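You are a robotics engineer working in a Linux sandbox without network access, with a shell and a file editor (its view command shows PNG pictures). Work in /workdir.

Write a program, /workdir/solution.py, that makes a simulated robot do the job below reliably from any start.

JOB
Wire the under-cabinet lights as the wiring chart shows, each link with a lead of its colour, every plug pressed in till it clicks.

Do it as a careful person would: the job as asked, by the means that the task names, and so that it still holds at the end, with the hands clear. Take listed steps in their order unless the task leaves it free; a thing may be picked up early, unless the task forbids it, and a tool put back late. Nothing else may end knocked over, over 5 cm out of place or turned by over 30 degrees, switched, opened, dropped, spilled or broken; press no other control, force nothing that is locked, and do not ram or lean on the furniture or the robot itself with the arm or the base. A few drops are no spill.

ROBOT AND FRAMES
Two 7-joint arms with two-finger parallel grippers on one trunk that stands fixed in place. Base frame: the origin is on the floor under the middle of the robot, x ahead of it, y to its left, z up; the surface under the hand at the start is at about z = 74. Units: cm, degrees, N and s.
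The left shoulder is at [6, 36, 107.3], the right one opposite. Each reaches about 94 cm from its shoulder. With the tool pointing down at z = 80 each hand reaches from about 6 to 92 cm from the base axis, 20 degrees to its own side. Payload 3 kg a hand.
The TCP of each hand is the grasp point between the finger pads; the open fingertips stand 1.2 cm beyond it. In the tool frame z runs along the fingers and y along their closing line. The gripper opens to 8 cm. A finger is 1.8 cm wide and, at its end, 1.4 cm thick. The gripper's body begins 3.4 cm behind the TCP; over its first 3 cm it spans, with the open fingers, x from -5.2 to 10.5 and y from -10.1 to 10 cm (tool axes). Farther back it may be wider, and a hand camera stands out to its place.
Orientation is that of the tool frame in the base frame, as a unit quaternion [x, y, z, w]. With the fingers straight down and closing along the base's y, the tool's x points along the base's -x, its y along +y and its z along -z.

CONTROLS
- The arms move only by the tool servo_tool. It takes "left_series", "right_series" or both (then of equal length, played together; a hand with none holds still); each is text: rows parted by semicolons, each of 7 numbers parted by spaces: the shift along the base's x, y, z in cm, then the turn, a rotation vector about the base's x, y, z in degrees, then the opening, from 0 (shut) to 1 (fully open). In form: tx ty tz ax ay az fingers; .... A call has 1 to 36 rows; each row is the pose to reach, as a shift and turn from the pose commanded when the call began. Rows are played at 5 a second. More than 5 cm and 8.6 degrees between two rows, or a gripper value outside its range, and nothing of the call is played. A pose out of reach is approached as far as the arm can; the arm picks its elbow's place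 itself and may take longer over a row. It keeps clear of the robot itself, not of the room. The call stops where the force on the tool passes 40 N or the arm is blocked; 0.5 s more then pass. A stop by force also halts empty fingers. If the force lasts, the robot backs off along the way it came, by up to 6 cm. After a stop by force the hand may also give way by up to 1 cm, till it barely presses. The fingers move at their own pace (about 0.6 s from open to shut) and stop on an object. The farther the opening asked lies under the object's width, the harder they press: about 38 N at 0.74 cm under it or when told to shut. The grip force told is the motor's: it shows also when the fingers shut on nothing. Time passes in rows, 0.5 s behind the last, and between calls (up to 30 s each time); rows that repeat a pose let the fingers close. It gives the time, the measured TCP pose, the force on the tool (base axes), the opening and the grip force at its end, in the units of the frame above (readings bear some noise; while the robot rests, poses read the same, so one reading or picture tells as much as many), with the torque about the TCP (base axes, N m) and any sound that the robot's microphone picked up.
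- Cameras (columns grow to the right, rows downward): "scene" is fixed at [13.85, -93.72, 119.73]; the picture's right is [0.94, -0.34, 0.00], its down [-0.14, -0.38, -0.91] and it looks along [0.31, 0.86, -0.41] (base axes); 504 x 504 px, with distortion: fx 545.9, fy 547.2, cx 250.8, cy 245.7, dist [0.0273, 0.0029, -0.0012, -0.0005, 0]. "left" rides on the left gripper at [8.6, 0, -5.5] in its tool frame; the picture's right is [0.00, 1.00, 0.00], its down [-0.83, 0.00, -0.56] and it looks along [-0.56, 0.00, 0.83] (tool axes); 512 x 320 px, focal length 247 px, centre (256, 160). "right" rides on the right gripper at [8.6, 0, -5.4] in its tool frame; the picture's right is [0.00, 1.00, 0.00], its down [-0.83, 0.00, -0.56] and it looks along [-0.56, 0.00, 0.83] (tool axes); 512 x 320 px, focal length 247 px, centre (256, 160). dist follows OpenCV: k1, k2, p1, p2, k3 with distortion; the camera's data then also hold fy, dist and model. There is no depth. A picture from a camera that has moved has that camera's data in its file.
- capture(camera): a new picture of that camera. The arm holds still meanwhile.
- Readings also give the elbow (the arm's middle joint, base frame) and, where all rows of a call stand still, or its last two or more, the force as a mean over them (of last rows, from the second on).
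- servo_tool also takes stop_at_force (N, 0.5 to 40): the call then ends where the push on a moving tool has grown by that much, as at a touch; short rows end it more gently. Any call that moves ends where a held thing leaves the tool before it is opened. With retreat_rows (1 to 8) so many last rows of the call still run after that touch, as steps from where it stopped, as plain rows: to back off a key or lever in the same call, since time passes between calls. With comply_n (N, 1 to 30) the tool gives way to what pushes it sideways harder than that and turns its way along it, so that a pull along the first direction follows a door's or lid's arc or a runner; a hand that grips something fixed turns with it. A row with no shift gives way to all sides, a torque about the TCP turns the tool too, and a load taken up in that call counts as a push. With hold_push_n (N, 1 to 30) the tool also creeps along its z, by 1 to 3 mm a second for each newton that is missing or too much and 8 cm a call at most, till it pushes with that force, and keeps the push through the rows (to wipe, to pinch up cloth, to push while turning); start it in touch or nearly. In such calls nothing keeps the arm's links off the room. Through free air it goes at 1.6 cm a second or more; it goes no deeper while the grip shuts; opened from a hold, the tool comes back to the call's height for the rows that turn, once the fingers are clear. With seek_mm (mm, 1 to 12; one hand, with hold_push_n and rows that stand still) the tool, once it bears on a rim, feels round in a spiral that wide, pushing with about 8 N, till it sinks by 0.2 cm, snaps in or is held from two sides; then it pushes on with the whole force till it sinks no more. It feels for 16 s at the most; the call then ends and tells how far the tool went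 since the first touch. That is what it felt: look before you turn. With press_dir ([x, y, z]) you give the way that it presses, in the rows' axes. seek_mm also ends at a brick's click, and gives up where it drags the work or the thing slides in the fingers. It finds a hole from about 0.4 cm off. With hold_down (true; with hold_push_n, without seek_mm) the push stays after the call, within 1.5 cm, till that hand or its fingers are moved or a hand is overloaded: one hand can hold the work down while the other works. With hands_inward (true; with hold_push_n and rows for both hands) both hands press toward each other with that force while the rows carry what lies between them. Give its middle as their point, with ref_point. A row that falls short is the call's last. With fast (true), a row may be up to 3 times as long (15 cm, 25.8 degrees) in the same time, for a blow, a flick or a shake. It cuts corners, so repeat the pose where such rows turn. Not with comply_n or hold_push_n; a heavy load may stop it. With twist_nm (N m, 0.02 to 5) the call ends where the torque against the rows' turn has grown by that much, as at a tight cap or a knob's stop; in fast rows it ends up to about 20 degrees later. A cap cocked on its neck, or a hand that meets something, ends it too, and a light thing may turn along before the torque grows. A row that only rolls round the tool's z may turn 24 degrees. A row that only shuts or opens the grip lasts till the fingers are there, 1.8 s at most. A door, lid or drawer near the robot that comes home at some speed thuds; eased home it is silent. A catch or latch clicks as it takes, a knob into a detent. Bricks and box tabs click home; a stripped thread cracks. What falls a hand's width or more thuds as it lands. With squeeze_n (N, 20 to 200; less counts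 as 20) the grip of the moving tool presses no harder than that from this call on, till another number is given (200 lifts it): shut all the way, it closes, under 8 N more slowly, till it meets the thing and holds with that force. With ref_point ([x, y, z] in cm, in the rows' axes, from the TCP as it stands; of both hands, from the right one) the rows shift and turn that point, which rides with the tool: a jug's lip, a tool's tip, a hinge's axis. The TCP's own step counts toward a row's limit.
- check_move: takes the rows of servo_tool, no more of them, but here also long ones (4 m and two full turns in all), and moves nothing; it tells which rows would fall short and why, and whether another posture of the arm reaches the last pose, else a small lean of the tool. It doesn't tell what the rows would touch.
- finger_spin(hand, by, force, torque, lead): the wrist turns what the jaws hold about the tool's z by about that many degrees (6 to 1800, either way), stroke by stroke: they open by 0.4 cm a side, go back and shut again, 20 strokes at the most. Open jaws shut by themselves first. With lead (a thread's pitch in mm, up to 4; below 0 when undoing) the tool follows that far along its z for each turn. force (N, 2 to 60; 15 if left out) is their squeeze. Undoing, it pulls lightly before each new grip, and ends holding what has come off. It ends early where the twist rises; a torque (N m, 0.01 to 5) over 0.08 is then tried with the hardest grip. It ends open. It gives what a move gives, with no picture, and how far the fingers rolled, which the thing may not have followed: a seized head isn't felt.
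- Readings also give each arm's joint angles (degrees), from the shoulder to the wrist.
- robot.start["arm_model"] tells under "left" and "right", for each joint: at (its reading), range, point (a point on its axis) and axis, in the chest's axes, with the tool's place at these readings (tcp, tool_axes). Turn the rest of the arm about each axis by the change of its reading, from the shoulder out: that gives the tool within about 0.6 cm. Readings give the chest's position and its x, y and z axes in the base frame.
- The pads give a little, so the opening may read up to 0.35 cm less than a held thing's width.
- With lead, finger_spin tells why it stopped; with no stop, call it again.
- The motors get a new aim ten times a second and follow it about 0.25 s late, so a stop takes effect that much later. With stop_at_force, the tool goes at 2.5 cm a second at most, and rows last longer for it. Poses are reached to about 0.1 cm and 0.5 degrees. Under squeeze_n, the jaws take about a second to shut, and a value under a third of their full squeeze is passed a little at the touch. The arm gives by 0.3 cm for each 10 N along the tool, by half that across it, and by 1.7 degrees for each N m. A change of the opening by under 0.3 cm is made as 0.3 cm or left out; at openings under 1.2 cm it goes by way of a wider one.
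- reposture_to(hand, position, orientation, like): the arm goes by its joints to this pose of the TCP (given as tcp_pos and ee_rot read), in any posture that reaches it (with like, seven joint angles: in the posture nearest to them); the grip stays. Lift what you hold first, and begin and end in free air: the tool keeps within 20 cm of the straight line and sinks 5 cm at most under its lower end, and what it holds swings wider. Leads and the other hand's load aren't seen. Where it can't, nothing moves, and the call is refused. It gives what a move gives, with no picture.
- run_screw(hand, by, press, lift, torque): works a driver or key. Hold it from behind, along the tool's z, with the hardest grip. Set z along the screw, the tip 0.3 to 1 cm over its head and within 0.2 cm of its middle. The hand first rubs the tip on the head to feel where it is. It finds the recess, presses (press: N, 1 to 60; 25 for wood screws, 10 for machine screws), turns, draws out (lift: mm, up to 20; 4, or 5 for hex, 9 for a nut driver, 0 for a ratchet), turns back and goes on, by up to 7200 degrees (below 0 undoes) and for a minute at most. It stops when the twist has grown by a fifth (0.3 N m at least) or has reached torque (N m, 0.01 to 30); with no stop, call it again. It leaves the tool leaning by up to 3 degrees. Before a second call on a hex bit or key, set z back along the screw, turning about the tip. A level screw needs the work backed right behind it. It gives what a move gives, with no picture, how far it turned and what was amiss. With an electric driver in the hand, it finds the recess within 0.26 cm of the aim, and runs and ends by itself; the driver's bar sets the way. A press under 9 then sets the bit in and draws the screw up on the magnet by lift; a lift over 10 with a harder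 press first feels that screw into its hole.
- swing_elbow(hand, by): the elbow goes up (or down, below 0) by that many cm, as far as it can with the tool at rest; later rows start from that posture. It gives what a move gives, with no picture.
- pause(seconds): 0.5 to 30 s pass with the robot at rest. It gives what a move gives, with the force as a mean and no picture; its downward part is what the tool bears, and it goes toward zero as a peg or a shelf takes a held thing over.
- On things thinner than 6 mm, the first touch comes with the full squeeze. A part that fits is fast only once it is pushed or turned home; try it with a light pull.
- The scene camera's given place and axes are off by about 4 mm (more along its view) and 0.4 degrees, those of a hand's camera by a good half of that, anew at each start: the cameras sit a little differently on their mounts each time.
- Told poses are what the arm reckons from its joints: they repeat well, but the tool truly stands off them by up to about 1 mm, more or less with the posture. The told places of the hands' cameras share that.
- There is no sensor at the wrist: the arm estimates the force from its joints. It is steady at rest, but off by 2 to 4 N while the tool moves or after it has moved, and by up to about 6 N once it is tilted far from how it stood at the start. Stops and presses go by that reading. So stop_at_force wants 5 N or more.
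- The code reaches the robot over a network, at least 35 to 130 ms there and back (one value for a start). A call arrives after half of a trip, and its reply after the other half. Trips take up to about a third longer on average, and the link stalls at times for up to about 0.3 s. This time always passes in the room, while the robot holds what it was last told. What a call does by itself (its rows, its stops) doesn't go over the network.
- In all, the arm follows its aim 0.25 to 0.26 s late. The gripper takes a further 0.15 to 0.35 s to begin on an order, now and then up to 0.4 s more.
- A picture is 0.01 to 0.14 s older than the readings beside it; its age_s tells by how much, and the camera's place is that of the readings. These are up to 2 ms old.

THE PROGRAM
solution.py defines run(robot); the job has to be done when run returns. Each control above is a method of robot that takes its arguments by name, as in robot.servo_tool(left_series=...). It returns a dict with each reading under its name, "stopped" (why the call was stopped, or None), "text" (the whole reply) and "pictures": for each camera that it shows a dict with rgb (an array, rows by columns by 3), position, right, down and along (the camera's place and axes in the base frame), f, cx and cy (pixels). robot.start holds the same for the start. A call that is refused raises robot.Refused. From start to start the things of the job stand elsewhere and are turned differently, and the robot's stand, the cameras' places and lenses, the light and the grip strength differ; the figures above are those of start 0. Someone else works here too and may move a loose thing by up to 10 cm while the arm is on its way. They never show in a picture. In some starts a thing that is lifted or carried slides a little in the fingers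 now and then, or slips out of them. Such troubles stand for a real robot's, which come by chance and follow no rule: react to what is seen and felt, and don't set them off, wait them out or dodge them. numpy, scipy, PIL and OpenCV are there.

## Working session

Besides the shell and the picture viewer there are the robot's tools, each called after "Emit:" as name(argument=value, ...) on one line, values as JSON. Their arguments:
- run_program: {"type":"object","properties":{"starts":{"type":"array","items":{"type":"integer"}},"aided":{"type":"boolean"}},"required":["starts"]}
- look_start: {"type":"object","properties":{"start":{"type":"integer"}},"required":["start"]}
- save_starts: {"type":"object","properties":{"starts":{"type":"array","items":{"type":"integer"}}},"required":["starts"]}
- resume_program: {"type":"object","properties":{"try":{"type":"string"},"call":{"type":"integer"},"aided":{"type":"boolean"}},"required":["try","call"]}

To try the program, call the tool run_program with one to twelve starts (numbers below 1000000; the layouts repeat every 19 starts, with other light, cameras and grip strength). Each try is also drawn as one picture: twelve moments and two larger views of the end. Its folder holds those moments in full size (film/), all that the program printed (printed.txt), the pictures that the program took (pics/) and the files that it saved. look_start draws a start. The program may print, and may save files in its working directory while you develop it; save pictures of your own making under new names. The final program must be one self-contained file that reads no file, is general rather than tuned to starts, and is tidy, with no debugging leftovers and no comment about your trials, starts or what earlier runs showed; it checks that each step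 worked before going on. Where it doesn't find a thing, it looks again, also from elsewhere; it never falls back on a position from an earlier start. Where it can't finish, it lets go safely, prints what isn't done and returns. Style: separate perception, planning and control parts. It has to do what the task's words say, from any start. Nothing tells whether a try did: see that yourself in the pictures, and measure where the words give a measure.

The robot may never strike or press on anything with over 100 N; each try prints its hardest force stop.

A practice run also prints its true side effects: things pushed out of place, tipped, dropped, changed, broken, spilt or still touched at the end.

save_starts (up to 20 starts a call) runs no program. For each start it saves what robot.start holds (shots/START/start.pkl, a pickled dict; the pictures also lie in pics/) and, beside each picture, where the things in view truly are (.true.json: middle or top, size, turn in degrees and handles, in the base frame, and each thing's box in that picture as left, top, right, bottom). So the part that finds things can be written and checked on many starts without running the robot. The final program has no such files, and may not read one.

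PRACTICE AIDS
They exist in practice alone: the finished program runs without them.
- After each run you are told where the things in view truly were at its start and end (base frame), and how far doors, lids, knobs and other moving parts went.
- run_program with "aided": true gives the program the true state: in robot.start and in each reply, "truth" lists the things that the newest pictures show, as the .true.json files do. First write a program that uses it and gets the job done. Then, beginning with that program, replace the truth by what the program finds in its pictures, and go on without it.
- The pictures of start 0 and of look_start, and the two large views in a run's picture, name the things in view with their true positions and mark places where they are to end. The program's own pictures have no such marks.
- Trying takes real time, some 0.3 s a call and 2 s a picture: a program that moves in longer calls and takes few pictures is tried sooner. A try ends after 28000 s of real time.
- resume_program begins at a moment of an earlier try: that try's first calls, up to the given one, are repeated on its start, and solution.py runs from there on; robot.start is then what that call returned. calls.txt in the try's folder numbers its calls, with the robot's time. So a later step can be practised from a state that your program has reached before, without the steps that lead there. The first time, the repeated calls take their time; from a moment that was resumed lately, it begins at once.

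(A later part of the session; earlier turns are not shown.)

```bash
cd /workdir && cat dev/p1_percept.py
```

```text
# ======================================================================================================
# Perception
# ======================================================================================================

def ramp(values, low, high):
    return np.clip((values - low) / (high - low), 0.0, 1.0)


class View:
    """A picture of a hand's camera. `mount` corrects the camera's place (cm) and axes (degrees)."""

    def __init__(self, picture, hand, tool_pose, width, mount):
        self.hand, self.mount, self.tool_pose, self.width = hand, mount, tool_pose, width
        self.told_origin = np.array(picture["position"], float)
        self.told_axes = np.array([picture["right"], picture["down"], picture["along"]], float).T
        self.focal, self.centre = picture["f"], np.array([picture["cx"], picture["cy"]])
        self.rgb = np.asarray(picture["rgb"])
        self.shape = self.rgb.shape[:2]
        self.free = ~self.cover([to_outer(tool_pose, box_corners(*box)) for box in finger_boxes(width)], 11)
        self.features = self._features()
        self.maps = {}

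    def _features(self):
        """Brightness, redness and yellowness as logarithms, each less that of the wooden table."""
        log = np.log(cv2.GaussianBlur(self.rgb.astype(np.float32), (0, 0), 0.6) + 10)
        features = np.dstack([log.mean(2), log[..., 0] - log[..., 1], log[..., 1] - log[..., 2]])
        samples = features[self.free][::7]
        wood = np.array([np.median(samples[:, 0]), 0.19, 0.28])
        for reach in (0.12, 0.07, 0.05):
            near = samples[np.linalg.norm(samples[:, 1:] - wood[1:], axis=1) < reach]
            wood = np.median(near, axis=0) if len(near) > 200 else wood
        self.wood = wood
        return (features - wood).astype(np.float32)

    def camera(self, mount=None):
        mount = self.mount if mount is None else mount
        axes = self.told_axes @ Rotation.from_rotvec(mount[3:], degrees=True).as_matrix()
        return self.told_origin + self.told_axes @ mount[:3], axes

    def project(self, points, camera=None):
        """Pixel indices (column, row) of points, and their depths."""
        origin, axes = camera or self.camera()
        local = (np.asarray(points) - origin) @ axes
        depth = np.maximum(local[..., 2], 0.5)
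        return self.centre - 0.5 + self.focal * local[..., :2] / depth[..., None], depth

    def cover(self, solids, margin):
        """The pixels that convex solids, given by their corners, cover."""
        mask = np.zeros(self.shape, np.uint8)
        for corners in solids:
            pixels, depth = self.project(corners)
            if depth.max() > 0.5:
                cv2.fillConvexPoly(mask, cv2.convexHull(np.round(pixels).astype(np.int32)), 1)
        return cv2.dilate(mask, np.ones((margin, margin), np.uint8)) > 0

    def sample(self, image, points, usable=None):
        """Values of an image at points, and whether each could be seen."""
        pixels, _ = self.project(points)
        column, row = np.round(pixels[..., 0]).astype(int), np.round(pixels[..., 1]).astype(int)
        inside = (column >= 0) & (column < self.shape[1]) & (row >= 0) & (row < self.shape[0])
        column, row = np.where(inside, column, 0), np.where(inside, row, 0)
        return image[row, column], inside & (self.free if usable is None else usable)[row, column]

    def colour_map(self, colour, board):
        """How much each pixel looks like a lead of this colour, and the pixels where that tells something."""
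        if colour not in self.maps:
            light, red, yellow = np.moveaxis(self.features, 2, 0)
            grey = -(red * self.wood[1] + yellow * self.wood[2]) / (self.wood[1:] @ self.wood[1:])
            neutral = ramp(-grey, -2.2, -1.7) * ramp(-red, -0.1, 0.0)
            likeness = {
                "red": ramp(red, 0.15, 0.55) * ramp(-yellow, -0.25, -0.05),
                "blue": ramp(grey, 1.2, 3.0),
                "white": ramp(grey, 0.25, 0.75) * neutral * ramp(light, -0.25, 0.1),
                "black": ramp(grey, 0.1, 0.65) * neutral * ramp(-light, 0.05, 0.35),
            }[colour]
            alike = {"white": ("light", "mixed"), "black": ("dark", "mixed")}.get(colour, ())
            solids = [to_outer(board.pose, box_corners((box[0], box[2], PLATE[4]), (box[1], box[3], box[4])))
                      for box, shade in DEVICES if shade in alike]
            self.maps[colour] = likeness.astype(np.float32), self.free & ~self.cover(solids, 5)
        return self.maps[colour]


# ---------------------------------------------------------------------------------------- the board

def board_pattern():
    """Points of the board with the weights that their brightness and yellowness get in a match."""
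    points, weights = [], []
    for (x0, x1, y0, y1, top), shade in DEVICES[:-1]:
        if shade != "mixed":
            for x, y in itertools.product((x0 + 0.7, x1 - 0.7), np.linspace(y0 + 0.6, y1 - 0.6, 6)):
                points.append((x, y, top))
                weights.append((1.0 if shade == "light" else -2.5, -1.0))
    for y in np.linspace(-39, 39, 30):
        points += [(0.4, y, PLATE[4]), (8.7, y, PLATE[4]), (-1.2, y, 0.0)]
        weights += [(0.0, 2.0), (0.0, 1.0), (0.0, -1.0)]
    for x, y in itertools.product((2.0, 4.0), (23.6, 10.0, -11.3, -25.1, 39.0, -38.5)):
        points.append((x, y, PLATE[4]))
        weights.append((0.0, 3.0))
    return np.array(points), np.array(weights)


def find_board(views):
    """The board's rough pose, by matching its pattern of light, dark and orange parts; None if not seen."""
    cell, pad = 0.4, 115
    points, weights = board_pattern()
    xs, ys = np.arange(30, 85, cell), np.arange(-40, 40, cell)
    wide = np.meshgrid(xs[0] + cell * np.arange(-pad, len(xs) + pad),
                       ys[0] + cell * np.arange(-pad, len(ys) + pad), indexing="ij")
    layers = {}
    for height in np.unique(points[:, 2]):
        grid = np.dstack([*wide, np.full_like(wide[0], TABLE_Z + height)])
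        total, count = 0.0, 0.0
        for view in views:
            values, seen = view.sample(view.features[..., ::2], grid)
            total, count = total + np.clip(values, -0.6, 0.6) * seen[..., None], count + seen[..., None]
        layers[height] = total / np.maximum(count, 1)
    best = (0.0, None)
    for yaw in np.arange(-20, 20.1, 0.8):
        match = np.zeros((len(xs), len(ys)))
        cells = pad + np.round(points @ turn("z", yaw).T / cell).astype(int)
        for (i, j, _), height, weight in zip(cells, points[:, 2], weights):
            match += layers[height][i:i + len(xs), j:j + len(ys)] @ weight
        i, j = np.unravel_index(match.argmax(), match.shape)
        best = max(best, (match[i, j], (xs[i], ys[j], TABLE_Z, yaw)), key=lambda item: item[0])
    return Board(*best[1]) if best[0] > 0.12 * np.abs(weights).sum() else None


def find_hole(view, guess, reach):
    """The pixel of a socket's dark hole near a guessed point, or None."""
    cell = 0.05
    steps = np.arange(-40, 41) * cell
    dx, dy = np.meshgrid(steps, steps, indexing="ij")
    grid = guess + np.dstack([dx, dy, np.zeros_like(dx)])
    pixels, depth = view.project(grid)
    if depth[40, 40] > 42 or not view.sample(view.free, grid[25:56:5, 25:56:5])[1].all():
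        return None
    pixels = pixels.astype(np.float32)
    patch = cv2.remap(np.exp(view.features[..., 0]), pixels[..., 0], pixels[..., 1], cv2.INTER_CUBIC,
                      borderMode=cv2.BORDER_REPLICATE)
    surround = cv2.morphologyEx(patch, cv2.MORPH_CLOSE, cv2.getStructuringElement(cv2.MORPH_ELLIPSE, (25, 25)))
    dark = cv2.GaussianBlur(1 - patch / surround, (0, 0), 3.0)
    i, j = np.unravel_index(np.where(np.hypot(dx, dy) < reach, dark, -1).argmax(), dark.shape)
    if dark[i, j] < 0.2 or np.hypot(dx[i, j], dy[i, j]) > reach - 2 * cell:
        return None
    mass = np.maximum(dark - 0.6 * dark[i, j], 0) * (np.hypot(dx - dx[i, j], dy - dy[i, j]) < 0.5)
    return view.project(np.tensordot(mass, grid, 2) / mass.sum())[0]


def refine_board(board, views, mounts):
    """Fit the board's pose and the cameras' mounts to the holes seen. Gives the board and the holes that agree."""
    spread = np.array([5, 5, 0.12, 5] + 2 * [0.15, 0.15, 0.15, 0.2, 0.2, 0.2])
    prior = np.r_[board.place[:2], TABLE_Z, board.place[3], np.zeros(12)]
    agreeing = []
    for reach in (0.9, 0.6):
        holes = [(view, name, find_hole(view, board.socket(name), reach)) for view in views for name in PLAIN_SOCKETS]
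        holes = [hole for hole in holes if hole[2] is not None]
        if len(holes) < 4:
            return board, []

        def misfit(values):
            trial, mount = Board(*values[:4]), dict(zip(HANDS, values[4:].reshape(2, 6)))
            return np.array([view.project(trial.socket(name), view.camera(mount[view.hand]))[0] - pixel
                             for view, name, pixel in holes]) / 0.8

        fit = least_squares(lambda values: np.r_[misfit(values).ravel(), (values - prior) / spread],
                            np.r_[board.place, mounts["left"], mounts["right"]], loss="soft_l1", x_scale=spread)
        board = Board(*fit.x[:4])
        mounts["left"][:], mounts["right"][:] = fit.x[4:].reshape(2, 6)
        agreeing = [hole[1] for hole, error in zip(holes, misfit(fit.x)) if np.linalg.norm(error) < 2.5]
    return board, agreeing


# ---------------------------------------------------------------------------------------- the plugs

# Probes around a plug's outline: (back from the tip, sideways), in groups with a weight each.
PROBES = (
    (0.75, [(back, side) for back in (1.4, 2.3, 3.2) for side in (-0.4, 0.0, 0.4)]),
    (0.25, [(back, 0.0) for back in (4.0, 4.5, 5.0, 5.5)]),
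    (-0.45, [(back, side) for back in (1.5, 2.3, 3.1) for side in (-1.2, 1.2)]),
    (-0.30, [(0.3, -0.6), (0.3, 0.6), (-0.5, 0.0), (-0.9, 0.0)]),
    (-0.25, [(back, side) for back in (4.6, 5.2) for side in (-0.75, 0.75)]),
)


def plug_scores(views, board, colour, centres, axes):
    """How well plugs at these poses agree with the pictures, up to 1, and from how many views they are seen."""
    total, count = 0.0, 0.0
    for view in views:
        likeness, usable = view.colour_map(colour, board)
        sideways = unit(np.cross(axes, centres - view.camera()[0]))
        score, share = 0.0, None
        for weight, probes in PROBES:
            back, side = np.array(probes).T[..., None]
            points = centres[..., None, :] + (BODY_MIDDLE - back) * axes[..., None, :] + side * sideways[..., None, :]
            values, seen = view.sample(likeness, points, usable)
            score = score + weight * ((values * seen).sum(-1) + 0.02) / (seen.sum(-1) + 0.06)
            share = seen.mean(-1) ** 2 if share is None else share
        total, count = total + score * share, count + share
    return total / np.maximum(count, 0.8), count


def ring(radius, back):
    angles = np.arange(8) * np.pi / 4
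    return np.c_[radius * np.cos(angles), radius * np.sin(angles), np.full(8, -back)]


# A plug's parts in its own frame: the corners of a convex core, and how far the part stands out around it.
BODY_PART = (box_corners((-0.45, -0.45, -BODY_END + 0.2), (0.45, 0.45, -PIN_END - 0.2)), BODY_HALF - 0.45)
RELIEF_PART = (np.r_[ring(0.42, BODY_END), ring(0.27, RELIEF_END)], 0.0)
PIN_PART = (np.array([(0.0, 0.0, -0.25), (0.0, 0.0, -PIN_END)]), 0.3)


def outline_distance(view, camera, pixels, frame, part):
    """Signed distance (pixels) from the outline of a plug's part."""
    corners, depth = view.project(to_outer(frame, part[0]), camera)
    corners = corners[cv2.convexHull(corners.astype(np.float32), returnPoints=False)[:, 0]]
    edges, offsets = np.roll(corners, -1, axis=0) - corners, pixels[:, None] - corners
    share = np.clip((offsets * edges).sum(-1) / np.maximum((edges ** 2).sum(-1), 1e-9), 0, 1)
    distance = np.sqrt(((offsets - share[..., None] * edges) ** 2).sum(-1).min(1))
    inside = (edges[:, 0] * offsets[..., 1] - edges[:, 1] * offsets[..., 0] > 0).all(1)
    return np.where(inside, -distance, distance) - part[1] * view.focal / depth.mean()


def coloured_distance(view, camera, pixels, frame):
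    return np.minimum(*(outline_distance(view, camera, pixels, frame, part) for part in (BODY_PART, RELIEF_PART)))


def outline_patch(view, board, colour, frame, band):
    """The telling pixels within a band (cm) of a plug's outline, with their likeness to its colour."""
    likeness, usable = view.colour_map(colour, board)
    (middle, end), depth = view.project(to_outer(frame, [(0, 0, -BODY_MIDDLE), (0, 0, -RELIEF_END + 0.3)]))
    scale, camera = view.focal / depth[0], view.camera()
    span = np.arange(-int(3.2 * scale), int(3.2 * scale) + 1, 1 + int(scale // 18))
    pixels = np.dstack(np.meshgrid(span + int(middle[0]), span + int(middle[1]))).reshape(-1, 2)
    pixels = pixels[((pixels >= 0) & (pixels < view.shape[::-1])).all(1)]
    distance = coloured_distance(view, camera, pixels, frame)
    on_pin = (outline_distance(view, camera, pixels, frame, PIN_PART) < 0.1 * scale) & (distance > -0.1 * scale)
    on_cord = (pixels - end) @ (end - middle) > 0
    pixels = pixels[(np.abs(distance) < band * scale) & ~on_pin & ~on_cord & usable[pixels[:, 1], pixels[:, 0]]]
    return view, camera, pixels, likeness[pixels[:, 1], pixels[:, 0]]


def refine_plug(views, board, plug, lying):
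    """Fit a plug's outline to the pictures; a lying plug is kept flat on the table."""
    if lying:
        plug = plug.with_pose(np.r_[plug.centre[:2], board.place[2] + BODY_HALF], unit(plug.axis * [1, 1, 0]), 0.0)
    free = np.array([1, 1, not lying, not lying, 1, not lying])
    spread = np.array([1.5, 1.5, 1.5, 0.6, 0.6, 2.0, 0.15])

    def moved(values):
        moves = values[:6] * free
        axis = unit(plug.axis + moves[3:5] @ np.array(across(plug.axis)))
        return plug.with_pose(plug.centre + moves[:3], axis, np.degrees(moves[5]))

    def misfit(values):
        frame = moved(values).frame()
        return np.concatenate([values / spread] + [
            0.5 - 0.5 * np.tanh((coloured_distance(view, camera, pixels, frame) - values[6]) / softness) - likeness
            for view, camera, pixels, likeness in patches])

    for band, softness in ((0.8, 2.5), (0.5, 1.5), (0.35, 1.2)):
        patches = [outline_patch(view, board, plug.colour, plug.frame(), band) for view in views]
        patches = [patch for patch in patches if len(patch[2]) > 30]
        if not patches:
            return Plug(plug.colour, plug.centre, plug.axis, score=0.0)
        starts = [np.array([0, 0, 0, 0, 0, roll, 0]) + 1e-3 for roll in np.radians([0, -15, 15, -30, 30, 45])]
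        start = min(starts, key=lambda values: (misfit(values) ** 2).sum())
        plug = moved(least_squares(misfit, start, x_scale=0.1 * spread, max_nfev=10, ftol=1e-3).x)
    plug.score = float(plug_scores(views, board, plug.colour, plug.centre, plug.axis)[0])
    return plug


def sphere_directions(count):
    k = np.arange(count) + 0.5
    height, angle = 1 - 2 * k / count, k * np.pi * (3 - np.sqrt(5))
    return np.c_[np.sqrt(1 - height ** 2)[:, None] * np.c_[np.cos(angle), np.sin(angle)], height]


def find_plugs(views, board, colour, low, high, lying):
    """The plugs of a colour within a box, best first. With `lying`, only those flat on the table."""
    cell = 0.3
    heights = [board.place[2] + BODY_HALF] if lying else np.arange(low[2], high[2], cell)
    grid = np.stack(np.meshgrid(np.arange(low[0], high[0], cell), np.arange(low[1], high[1], cell), heights,
                                indexing="ij"), -1).astype(np.float32)
    total, count = 0.0, 0.0
    for view in views:
        likeness, usable = view.colour_map(colour, board)
        scale = view.focal / np.linalg.norm(view.camera()[0] - (np.add(low, high) / 2))
        blobs = cv2.GaussianBlur(likeness, (0, 0), 0.36 * scale) - 0.6 * cv2.GaussianBlur(likeness, (0, 0), 1.5 * scale)
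        values, seen = view.sample(blobs, grid, usable)
        total, count = total + values * seen, count + seen
    least_views = 1 if lying else 2
    thickness = total / np.maximum(count, 1) * (count >= least_views) + 0.01 * count
    peaks = (thickness == ndimage.maximum_filter(thickness, 5)) & (thickness > 0.4)
    if lying:
        angles = np.radians(np.arange(0, 360, 10))
        axes = np.c_[np.cos(angles), np.sin(angles), np.zeros_like(angles)]
    else:
        axes = sphere_directions(300)
    guesses = []
    for peak in grid[peaks][np.argsort(-thickness[peaks])[:60]]:
        centres = peak + np.multiply.outer([-0.8, -0.4, 0.0, 0.4, 0.8], axes)
        scores, _ = plug_scores(views, board, colour, centres, np.broadcast_to(axes, centres.shape))
        i, j = np.unravel_index(scores.argmax(), scores.shape)
        guesses.append(Plug(colour, centres[i, j], axes[j], score=scores[i, j]))
    plugs, random = [], np.random.default_rng(0)
    level = np.array([1, 1, not lying])
    for plug in sorted(guesses, key=lambda plug: -plug.score)[:24]:
        for spread in (0.3, 0.15):
            centres = plug.centre + np.r_[[np.zeros(3)], random.normal(0, spread, (200, 3)) * level]
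            axes = unit(plug.axis + np.r_[[np.zeros(3)], random.normal(0, 0.4 * spread, (200, 3)) * level])
            scores, seen_from = plug_scores(views, board, colour, centres, axes)
            best = np.argsort(-scores)[:6]
            plug = Plug(colour, centres[best].mean(0), unit(axes[best].mean(0)), score=scores[best].mean())
        if plug.score > 0.55 and seen_from[best[0]] > least_views - 0.6:
            plugs.append(plug)
    distinct = []
    for plug in sorted(plugs, key=lambda plug: -plug.score):
        if all(np.linalg.norm(plug.centre - other.at([1.5, 2.3, 3.3, 4.5]), axis=1).min() > 1.1 for other in distinct):
            distinct.append(plug)
    return distinct



def oddness(one, other):
    """How unlike the two ends of a lead at rest, side by side and parallel, two plugs are."""
    return (abs(one.gap(other) - PLUG_SPACING) + abs((other.centre - one.centre) @ one.axis)
            + 4 * np.linalg.norm(other.axis - one.axis))


def pair_up(plugs):
    """The pairs of plugs that look like the two ends of one lead."""
    pairs = [pair for pair in itertools.combinations(plugs, 2) if pair[0].colour == pair[1].colour]
    leads = []
    for pair in sorted(pairs, key=lambda pair: oddness(*pair) - 6 * (pair[0].score + pair[1].score)):
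        if oddness(*pair) < 6 and not any(plug in lead for lead in leads for plug in pair):
            leads.append(pair)
    return leads
```

```bash
cd /workdir && cat dev/p2_plan.py
```

```text
# ======================================================================================================
# Planning
# ======================================================================================================

CAMERA_IN_TOOL, CAMERA_PITCH = np.array([8.6, 0.0, -5.45]), 56.0
GATE_Z, LOOSE_CARRY_Z, TETHERED_CARRY_Z = TABLE_Z + 32.0, TABLE_Z + 22.0, TABLE_Z + 16.0
GRIP_BACK, OVER_SOCKET = 3.1, 1.8
FULL_WIDTH, APPROACH_WIDTH, RELEASE_WIDTH = 8.0, 2.8, 2.1
INFEASIBLE = 1e3


def crowding(gap, least, ample):
    """The cost of a gap: nothing when it is ample, infeasible under the least."""
    return (1 - ramp(gap, least, ample)) ** 2 + INFEASIBLE * (gap < least)


def edge_points(boxes, spacing):
    """Points along the edges of boxes."""
    points = []
    for low, high in boxes:
        for a, b in itertools.combinations(box_corners(low, high), 2):
            if np.count_nonzero(a != b) == 1:
                points.append(np.linspace(a, b, 1 + int(np.ceil(np.linalg.norm(a - b) / spacing))))
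    return np.unique(np.round(np.concatenate(points), 2), axis=0)


def cord_between(one, other):
    """The likely run of the cord between two plugs: a smooth curve of the cord's length."""
    a, b, share = one.at(RELIEF_END), other.at(RELIEF_END), np.linspace(0, 1, 26)[:, None]
    for reach in np.arange(2.0, 18.0, 0.5):
        curve = ((1 - share) ** 3 * a + 3 * share * (1 - share) ** 2 * (a - reach * one.axis)
                 + 3 * share ** 2 * (1 - share) * (b - reach * other.axis) + share ** 3 * b)
        if np.linalg.norm(np.diff(curve, axis=0), axis=1).sum() > CORD_LENGTH - 2:
            break
    return curve


class Obstacles:
    """The table, the board, the chart and seated plugs, which are firm, and loose plugs and cords, which give way."""

    def __init__(self, board, seated=(), loose=(), cords=()):
        self.board = board
        self.boxes = [standing_box(box) for box in (PLATE, KNOB, *(box for box, _ in DEVICES))]
        corners = np.concatenate([box_corners(*box)[1::2] for box in self.boxes])
        self.firm = np.concatenate([np.c_[to_outer(board.pose, corners), np.zeros(len(corners))],
                                    *map(self._spheres, seated)])
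        self.loose = np.concatenate([np.zeros((0, 4)), *map(self._spheres, loose)])
        self.cords = np.concatenate([np.zeros((0, 4))] + [np.c_[cord, np.full(len(cord), CORD_RADIUS)] for cord in cords])

    @staticmethod
    def _spheres(plug):
        return np.c_[plug.at([0.4, 1.5, 2.3, 3.1, 4.3]), [0.3, 0.75, 0.75, 0.75, 0.35]]

    def distance(self, points, boxes):
        """Distance of points from the table, the chart and boxes on the board."""
        local = to_inner(self.board.pose, points).astype(np.float32)
        x, y, z = np.moveaxis(local, -1, 0)
        lean = np.radians(CHART_LEAN)
        chart = np.maximum.reduce([(CHART_FOOT - x) * np.cos(lean) + z * np.sin(lean), z - CHART_TOP,
                                   np.abs(y) - CHART_HALF_WIDTH])
        distance = np.minimum(z, chart)
        near = (z < max(high[2] for _, high in boxes) + 12) & (x > -12)
        distance[near] = np.minimum.reduce([distance[near]] + [box_distance(local[near], *box) for box in boxes])
        return distance

    def headroom(self, points):
        """Distance of points from the table, the chart and the room that the board takes with its plugs in."""
        return self.distance(points, [standing_box(PLATE[:4] + (8.5,))])

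    @staticmethod
    def _from_hand(poses, width, spheres):
        """Gaps between the hand at poses and those of the spheres that lie near any of them."""
        places = poses[..., :3, 3].reshape(-1, 3)
        spheres = spheres[box_distance(spheres[:, :3], places.min(0), places.max(0)) < 18]
        local = to_inner(poses, spheres[:, :3]).astype(np.float32)
        return np.minimum.reduce([box_distance(local, *box) for box in HAND_BOXES + finger_boxes(width)]) - spheres[:, 3]

    def clearance(self, poses, width):
        """Least gap between the hand at these poses and the firm things."""
        outline = np.concatenate([edge_points(HAND_BOXES, 1.5), edge_points(finger_boxes(width), 1.2)])
        return np.minimum(self.distance(to_outer(poses, outline), self.boxes).min(-1),
                          self._from_hand(poses, width, self.firm).min(-1, initial=20.0))

    def brush(self, poses, width):
        """How much the hand at these poses would push cords and, worse, loose plugs aside."""
        cords, plugs = (np.minimum(self._from_hand(poses, width, spheres) - 0.5, 0)
                        for spheres in (self.cords, self.loose))
        return np.sqrt((cords ** 2).sum(-1) + 9 * (plugs ** 2).sum(-1))


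class Arm:
    """The kinematics of one arm, for many postures at once."""

    def __init__(self, model, chest, side):
        self.side, self.zero = side, np.array(model["at"], float)
        self.low, self.high = np.array(model["range"], float).T
        self.points = to_outer(chest, model["point"])
        self.axes = unit(np.array(model["axis"], float) @ chest[:3, :3].T)
        self.tool = chest @ make_pose(model["tcp"], Rotation.from_matrix(np.array(model["tool_axes"]).T).as_matrix())
        self.shoulders = to_outer(chest, np.array(model["point"][1]) * [[1, 1, 1], [1, -1, 1]])

    def forward(self, joints):
        """The tool's poses, the points and axes of the joints, and the Jacobians (lengths in units of 25 cm)."""
        rotation, shift = np.tile(np.eye(3), (len(joints), 1, 1)), np.zeros((len(joints), 3))
        points, axes = [], []
        for point, axis, angle in zip(self.points, self.axes, np.radians(joints - self.zero).T):
            points.append(rotation @ point + shift)
            axes.append(rotation @ axis)
            cross = np.cross(np.eye(3), axis)
            rotation = rotation @ (np.eye(3) + np.multiply.outer(np.sin(angle), cross)
                                   + np.multiply.outer(1 - np.cos(angle), cross @ cross))
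            shift = points[-1] - rotation @ point
        tool, points, axes = make_pose(shift, rotation) @ self.tool, np.stack(points, 1), np.stack(axes, 1)
        return tool, points, axes, np.concatenate([np.cross(axes, tool[:, None, :3, 3] - points) / 25, axes], 2)

    def solve(self, joints, targets, rounds, centring):
        """Postures near the given ones that reach the targets, drawn a little toward the joints' middles."""
        middle, half = (self.low + self.high) / 2, (self.high - self.low) / 2
        for left in range(rounds, 0, -1):
            tool, _, _, jacobian = self.forward(joints)
            error = np.c_[(targets[:, :3, 3] - tool[:, :3, 3]) / 25,
                          np.radians(rotation_vector(targets[:, :3, :3] @ transposed(tool[:, :3, :3])))]
            error /= np.maximum(1, np.linalg.norm(error, axis=1, keepdims=True) / 0.5)
            wish = -centring * (left > 1) * ((joints - middle) / half) ** 3
            error -= (wish[:, None] @ jacobian)[:, 0]
            weights = np.linalg.solve(transposed(jacobian) @ jacobian + 1e-3 * np.eye(6), error[..., None])
            joints = np.clip(joints + np.degrees(wish + (jacobian @ weights)[..., 0]), self.low, self.high)
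        return joints

    def strain(self, joints, targets, obstacles):
        """The cost of postures: for nearness to the joints' ends, to a singularity and to things."""
        tool, points, axes, jacobian = self.forward(joints)
        distance, angle = pose_gap(tool, targets)
        margin = np.minimum(joints - self.low, self.high - joints)
        dexterity = np.sqrt(np.abs(np.linalg.eigvalsh(transposed(jacobian) @ jacobian)[:, 0]))
        elbow, wrist, bulge = points[:, 3], points[:, 5], -7.5 * self.side * axes[:, 5]
        links = np.stack([tool[:, :3, 3] - back * tool[:, :3, 2] for back in (16, 25)]
                         + [wrist, wrist + bulge, 0.75 * wrist + 0.25 * elbow + 0.7 * bulge,
                            0.4 * wrist + 0.6 * elbow, elbow], 1)
        to_columns = np.min([box_distance(links, top - 40 * UP, top + 10 * UP) for top in self.shoulders], (0, 2))
        gap = np.minimum(obstacles.headroom(links).min(1) - 6.0, to_columns - 16.0)
        return (crowding(margin, 4, 30).sum(1) + 1.5 * crowding(dexterity, 0.08, 0.35) + 1.5 * crowding(gap, 0, 5)
                + INFEASIBLE * ((distance > 0.5) | (angle > 2)))

    def track(self, joints, paths, obstacles):
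        """The worst strain on each path (second axis; the first runs along it) when it is begun in these postures."""
        joints = self.solve(joints, paths[0], 2, 0.0)
        cost, alive = np.zeros(len(joints)), np.arange(len(joints))
        for targets in [paths[0], *subdivide(paths, 7.0, 15.0)]:
            before, joints = joints, self.solve(joints, targets[alive], 3, 0.005)
            whirl = (np.abs(joints - before)[:, :6].max(1) / 40) ** 2
            cost[alive] = np.maximum(cost[alive], self.strain(joints, targets[alive], obstacles) + whirl)
            alive, joints = alive[cost[alive] < INFEASIBLE], joints[cost[alive] < INFEASIBLE]
            if not len(alive):
                break
        return cost

    def postures_for(self, paths, obstacles, random, seeds):
        """For each path the best posture to begin it in, and its cost."""
        count = paths.shape[1]
        paths = np.repeat(paths, seeds, axis=1)
        spread = random.uniform(-1, 1, (count * seeds, 7)) * [70, 40, 70, 40, 160, 40, 150]
        first = self.solve(np.clip([0, 10, 0, 115, 0, 50, -45] + spread, self.low, self.high), paths[0], 30, 0.2)
        cost = self.track(first, paths, obstacles)
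        best = cost.reshape(count, seeds).argmin(1) + seeds * np.arange(count)
        return first[best], cost[best]


def viewpoint(target, azimuth, elevation, distance):
    """The tool's pose at which its camera looks at a target; at azimuth 0 it looks from the robot's side."""
    rotation = turn("z", azimuth) @ turn("y", elevation - CAMERA_PITCH) @ DOWN
    along = turn("z", azimuth) @ turn("y", elevation) @ [1.0, 0.0, 0.0]
    return make_pose(np.asarray(target) - distance * along - rotation @ CAMERA_IN_TOOL, rotation)


def gate_over(poses):
    """Poses high over these, where the arm is free to change its posture."""
    place = poses[..., :3, 3]
    return make_pose(np.stack([np.clip(place[..., 0], 44, 58), place[..., 1], np.maximum(place[..., 2], GATE_Z)], -1),
                     poses[..., :3, :3])


def at_height(poses, height):
    return shifted(poses, np.multiply.outer(height - poses[..., 2, 3], UP))


def grip_pose(slant, offset):
    """The tool in a plug's frame: slanted against the plug (above 0 with the camera on the pin's side)."""
    slant = np.asarray(slant, float)
    return make_pose(np.stack(np.broadcast_arrays(np.sign(slant) * offset, 0.0, -GRIP_BACK), -1), turn("y", -slant))


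def backed_off(frames, tools, distance):
    """Tool poses drawn back from plugs, half along the fingers and half square to the plug."""
    back = -tools[..., :3, 2]
    square = unit(back - frames[..., :3, 2] * (back * frames[..., :3, 2]).sum(-1, keepdims=True))
    return shifted(tools, distance * unit(back + square))


def twisting(starts, ends, long_way, count):
    """Poses from starts to ends, in which the fingers swing the short way and the hand rolls either way."""
    z0, z1 = starts[..., :3, 2], ends[..., :3, 2]
    pivot, swing = np.cross(z0, z1), np.degrees(np.arccos(np.clip((z0 * z1).sum(-1), -1, 1)))
    rest = transposed(turn(pivot, swing) @ starts[..., :3, :3]) @ ends[..., :3, :3]
    roll = np.degrees(np.arctan2(rest[..., 1, 0], rest[..., 0, 0]))
    roll = roll - 360 * np.sign(roll) * long_way
    return [make_pose(starts[..., :3, 3] * (1 - share) + ends[..., :3, 3] * share,
                      turn(pivot, swing * share) @ starts[..., :3, :3] @ turn("z", roll * share))
            for share in np.arange(1, count + 1) / count]


def rocked(tools, grips, angle):
    """Tool poses turned about the held plug's tip, in the plane between the fingers."""
    return tools @ np.linalg.inv(grips) @ make_pose(np.zeros(3), turn("y", angle)) @ grips


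@dataclass
class Entry:
    """How an arm begins a path: at a gate, in a posture."""
    hand: str
    gate: np.ndarray
    joints: np.ndarray
    cost: float


@dataclass
class Transfer:
    """A way to bring a plug over a socket."""
    entry: Entry
    plug: Plug
    frame: np.ndarray       # the plug's frame, with y the way the fingers close
    grip: np.ndarray        # the tool in that frame
    hover: np.ndarray
    carry: np.ndarray       # poses from just over the grasp to over the socket
    roll: float             # the plug's roll in the socket


def cheapest_first(transfers):
    return sorted(transfers, key=lambda transfer: transfer.entry.cost)


class Planner:
    """Chooses the arm, the grasp, the way and the hand's bearing at the socket."""

    ARCH_BEARING, DRAG = 45.0, 6.0

    def __init__(self, arms):
        self.arms, self.random = arms, np.random.default_rng(0)
        self.variety = 0.0      # chance in the costs, so that a new try differs from a failed one

    def can_follow(self, hand, joints, path, obstacles):
        """Whether the arm, from this posture, keeps clear of things and of its joints' ends on a path."""
        return self.arms[hand].track(np.array([joints], float), np.array(path)[:, None], obstacles)[0] < INFEASIBLE

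    def tours(self, hands, poses, obstacles):
        """Ways to begin a round of viewpoints, best first."""
        path = np.array([gate_over(poses[0]), *poses, gate_over(poses[-1])])
        if obstacles.clearance(np.array(subdivide(path, 3.0, 15.0)), FULL_WIDTH).min() < 1.0:
            return []
        entries = []
        for rank, hand in enumerate(hands):
            joints, cost = self.arms[hand].postures_for(path[:, None], obstacles, self.random, 60)
            entries += [Entry(hand, path[0], joints[0], cost[0] + 0.6 * rank)] * int(cost[0] < INFEASIBLE)
        return sorted(entries, key=lambda entry: entry.cost)

    def grasps(self, plug, obstacles):
        """The rolls, slants and offsets of the grips that can be had on a plug, and their costs."""
        if plug.lying:
            options = itertools.product((0, 180), (40, 46, 55, 65, 75, -58, -65, -75), (0.93,))
        else:
            options = itertools.product(range(0, 360, 15), (34, 42, 50, 60, 72, -34, -42, -50, -60, -72), (0.3, 0.9))
        roll, slant, offset = np.array(list(options), float).T
        frames = plug.frame() @ make_pose(np.zeros(3), turn("z", roll))
        tools = frames @ grip_pose(slant, offset)
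        way_in = np.array([backed_off(frames, tools, distance) for distance in (1.5, 3.5, 6.0, 9.0)])
        cost = (crowding(obstacles.clearance(tools, APPROACH_WIDTH), 0.0, 0.8)
                + crowding(obstacles.clearance(way_in, APPROACH_WIDTH).min(0), 0.3, 1.5)
                + 0.7 * obstacles.brush(np.array([tools, *way_in]), APPROACH_WIDTH).max(0)
                + 0.5 * offset + (np.abs(slant) / 70) ** 4 + 0.8 * np.sin(np.radians(2 * roll)) ** 2
                + 0.4 * (slant < 0) * (not plug.lying) + self.variety * self.random.random(len(roll)))
        return [column[cost < INFEASIBLE] for column in (roll, slant, offset, cost)]

    def insertions(self, seated, slant, offset, obstacles):
        """The rolls and frames of a plug over its socket, and their costs for this grip."""
        rolls = np.arange(0, 360, 10.0)
        frames = seated.frame() @ make_pose([0.0, 0.0, -PIN_END - OVER_SOCKET], turn("z", rolls))
        home = shifted(frames @ grip_pose(slant, offset), -(OVER_SOCKET + PIN_END) * UP)
        away = backed_off(frames, home, 4.0)
        cost = (crowding(obstacles.clearance(home, RELEASE_WIDTH), 0.2, 1.2)
                + crowding(obstacles.clearance(away, RELEASE_WIDTH), 0.3, 1.5)
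                + 0.15 * obstacles.brush(home, RELEASE_WIDTH)
                + 0.6 * (1 + np.sign(slant) * frames[:, :3, 0] @ obstacles.board.pose[:3, 0]))
        return rolls, frames, cost + self.variety * self.random.random(len(rolls))

    def transfers(self, plug, socket, at_plug, at_socket, tethered):
        """Ways to bring a plug over a socket, best first.

        The cord of a loose lead bends toward its plug's y. It is turned so that the other plug lands before the board.
        """
        board, front = at_plug.board, -at_plug.board.pose[:3, 0]
        seated, by_grip, options = board.seated_plug(plug.colour, socket), {}, []
        for roll, slant, offset, grasp_cost in zip(*self.grasps(plug, at_plug)):
            if (slant, offset) not in by_grip:
                by_grip[slant, offset] = self.insertions(seated, slant, offset, at_socket)
            rolls, ends, cost = by_grip[slant, offset]
            rolls = rolls - 90 * np.round(roll / 90)
            if tethered:
                cost = cost + grasp_cost + (pose_gap(plug.frame(roll), ends)[1] / 130) ** 2
            else:
                arch = (seated.frame()[:3, :3] @ turn("z", rolls))[:, :, 1]
                cost = cost + grasp_cost + 4 * (arch @ front - np.sin(np.radians(self.ARCH_BEARING))) ** 2
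            options += [(cost[k], plug.frame(roll), grip_pose(slant, offset), ends[k], rolls[k])
                        for k in np.argsort(cost)[:12 if plug.lying else 4] if cost[k] < INFEASIBLE]
        options.sort(key=lambda option: option[0])
        found = []
        for first in range(0, min(len(options), 160), 40):
            if len(found) < 6 or found[0].entry.cost > options[first][0] + 1.5:
                found = cheapest_first(found + self._ways(plug, options[first:first + 40], at_socket, tethered))
        return found

    def _ways(self, plug, options, obstacles, tethered):
        """The transfers that an arm can follow for these pairs of a grasp and an insertion."""
        options = [option + (way,) for option in options for way in ((0,) if tethered else (0, 1))]
        cost, frames, grips, ends, rolls, long_way = (np.array(column) for column in zip(*options))
        grasp, over = frames @ grips, ends @ grips
        hover = backed_off(frames, grasp, 9.0)
        if tethered:
            height, descent = TETHERED_CARRY_Z, [over]
        else:
            height, descent = LOOSE_CARRY_Z, [shifted(over, -self.DRAG * obstacles.board.pose[:3, 0]), over]
        lifted, staged = at_height(grasp, height), at_height(descent[0], height)
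        carry = np.array([shifted(grasp, 2.0 * UP), lifted, *twisting(lifted, staged, long_way, 6), *descent])
        cost = cost + crowding(obstacles.clearance(np.array(subdivide(carry, 3.0, 20.0)), 1.3).min(0), 0.3, 1.5)
        home = shifted(over, -(OVER_SOCKET + PIN_END) * UP)
        paths = np.array([gate_over(hover), hover, grasp, *carry, home, rocked(home, grips, 8), rocked(home, grips, -8),
                          backed_off(ends, home, 6.0), at_height(backed_off(ends, home, 6.0), GATE_Z)])
        found = []
        for hand in HANDS:
            joints, strain = self.arms[hand].postures_for(paths, obstacles, self.random, 12)
            found += [Transfer(Entry(hand, paths[0, k], joints[k], cost[k] + strain[k]), plug, frames[k], grips[k],
                               hover[k], carry[:, k], rolls[k]) for k in np.flatnonzero(cost + strain < INFEASIBLE)]
        return found
```

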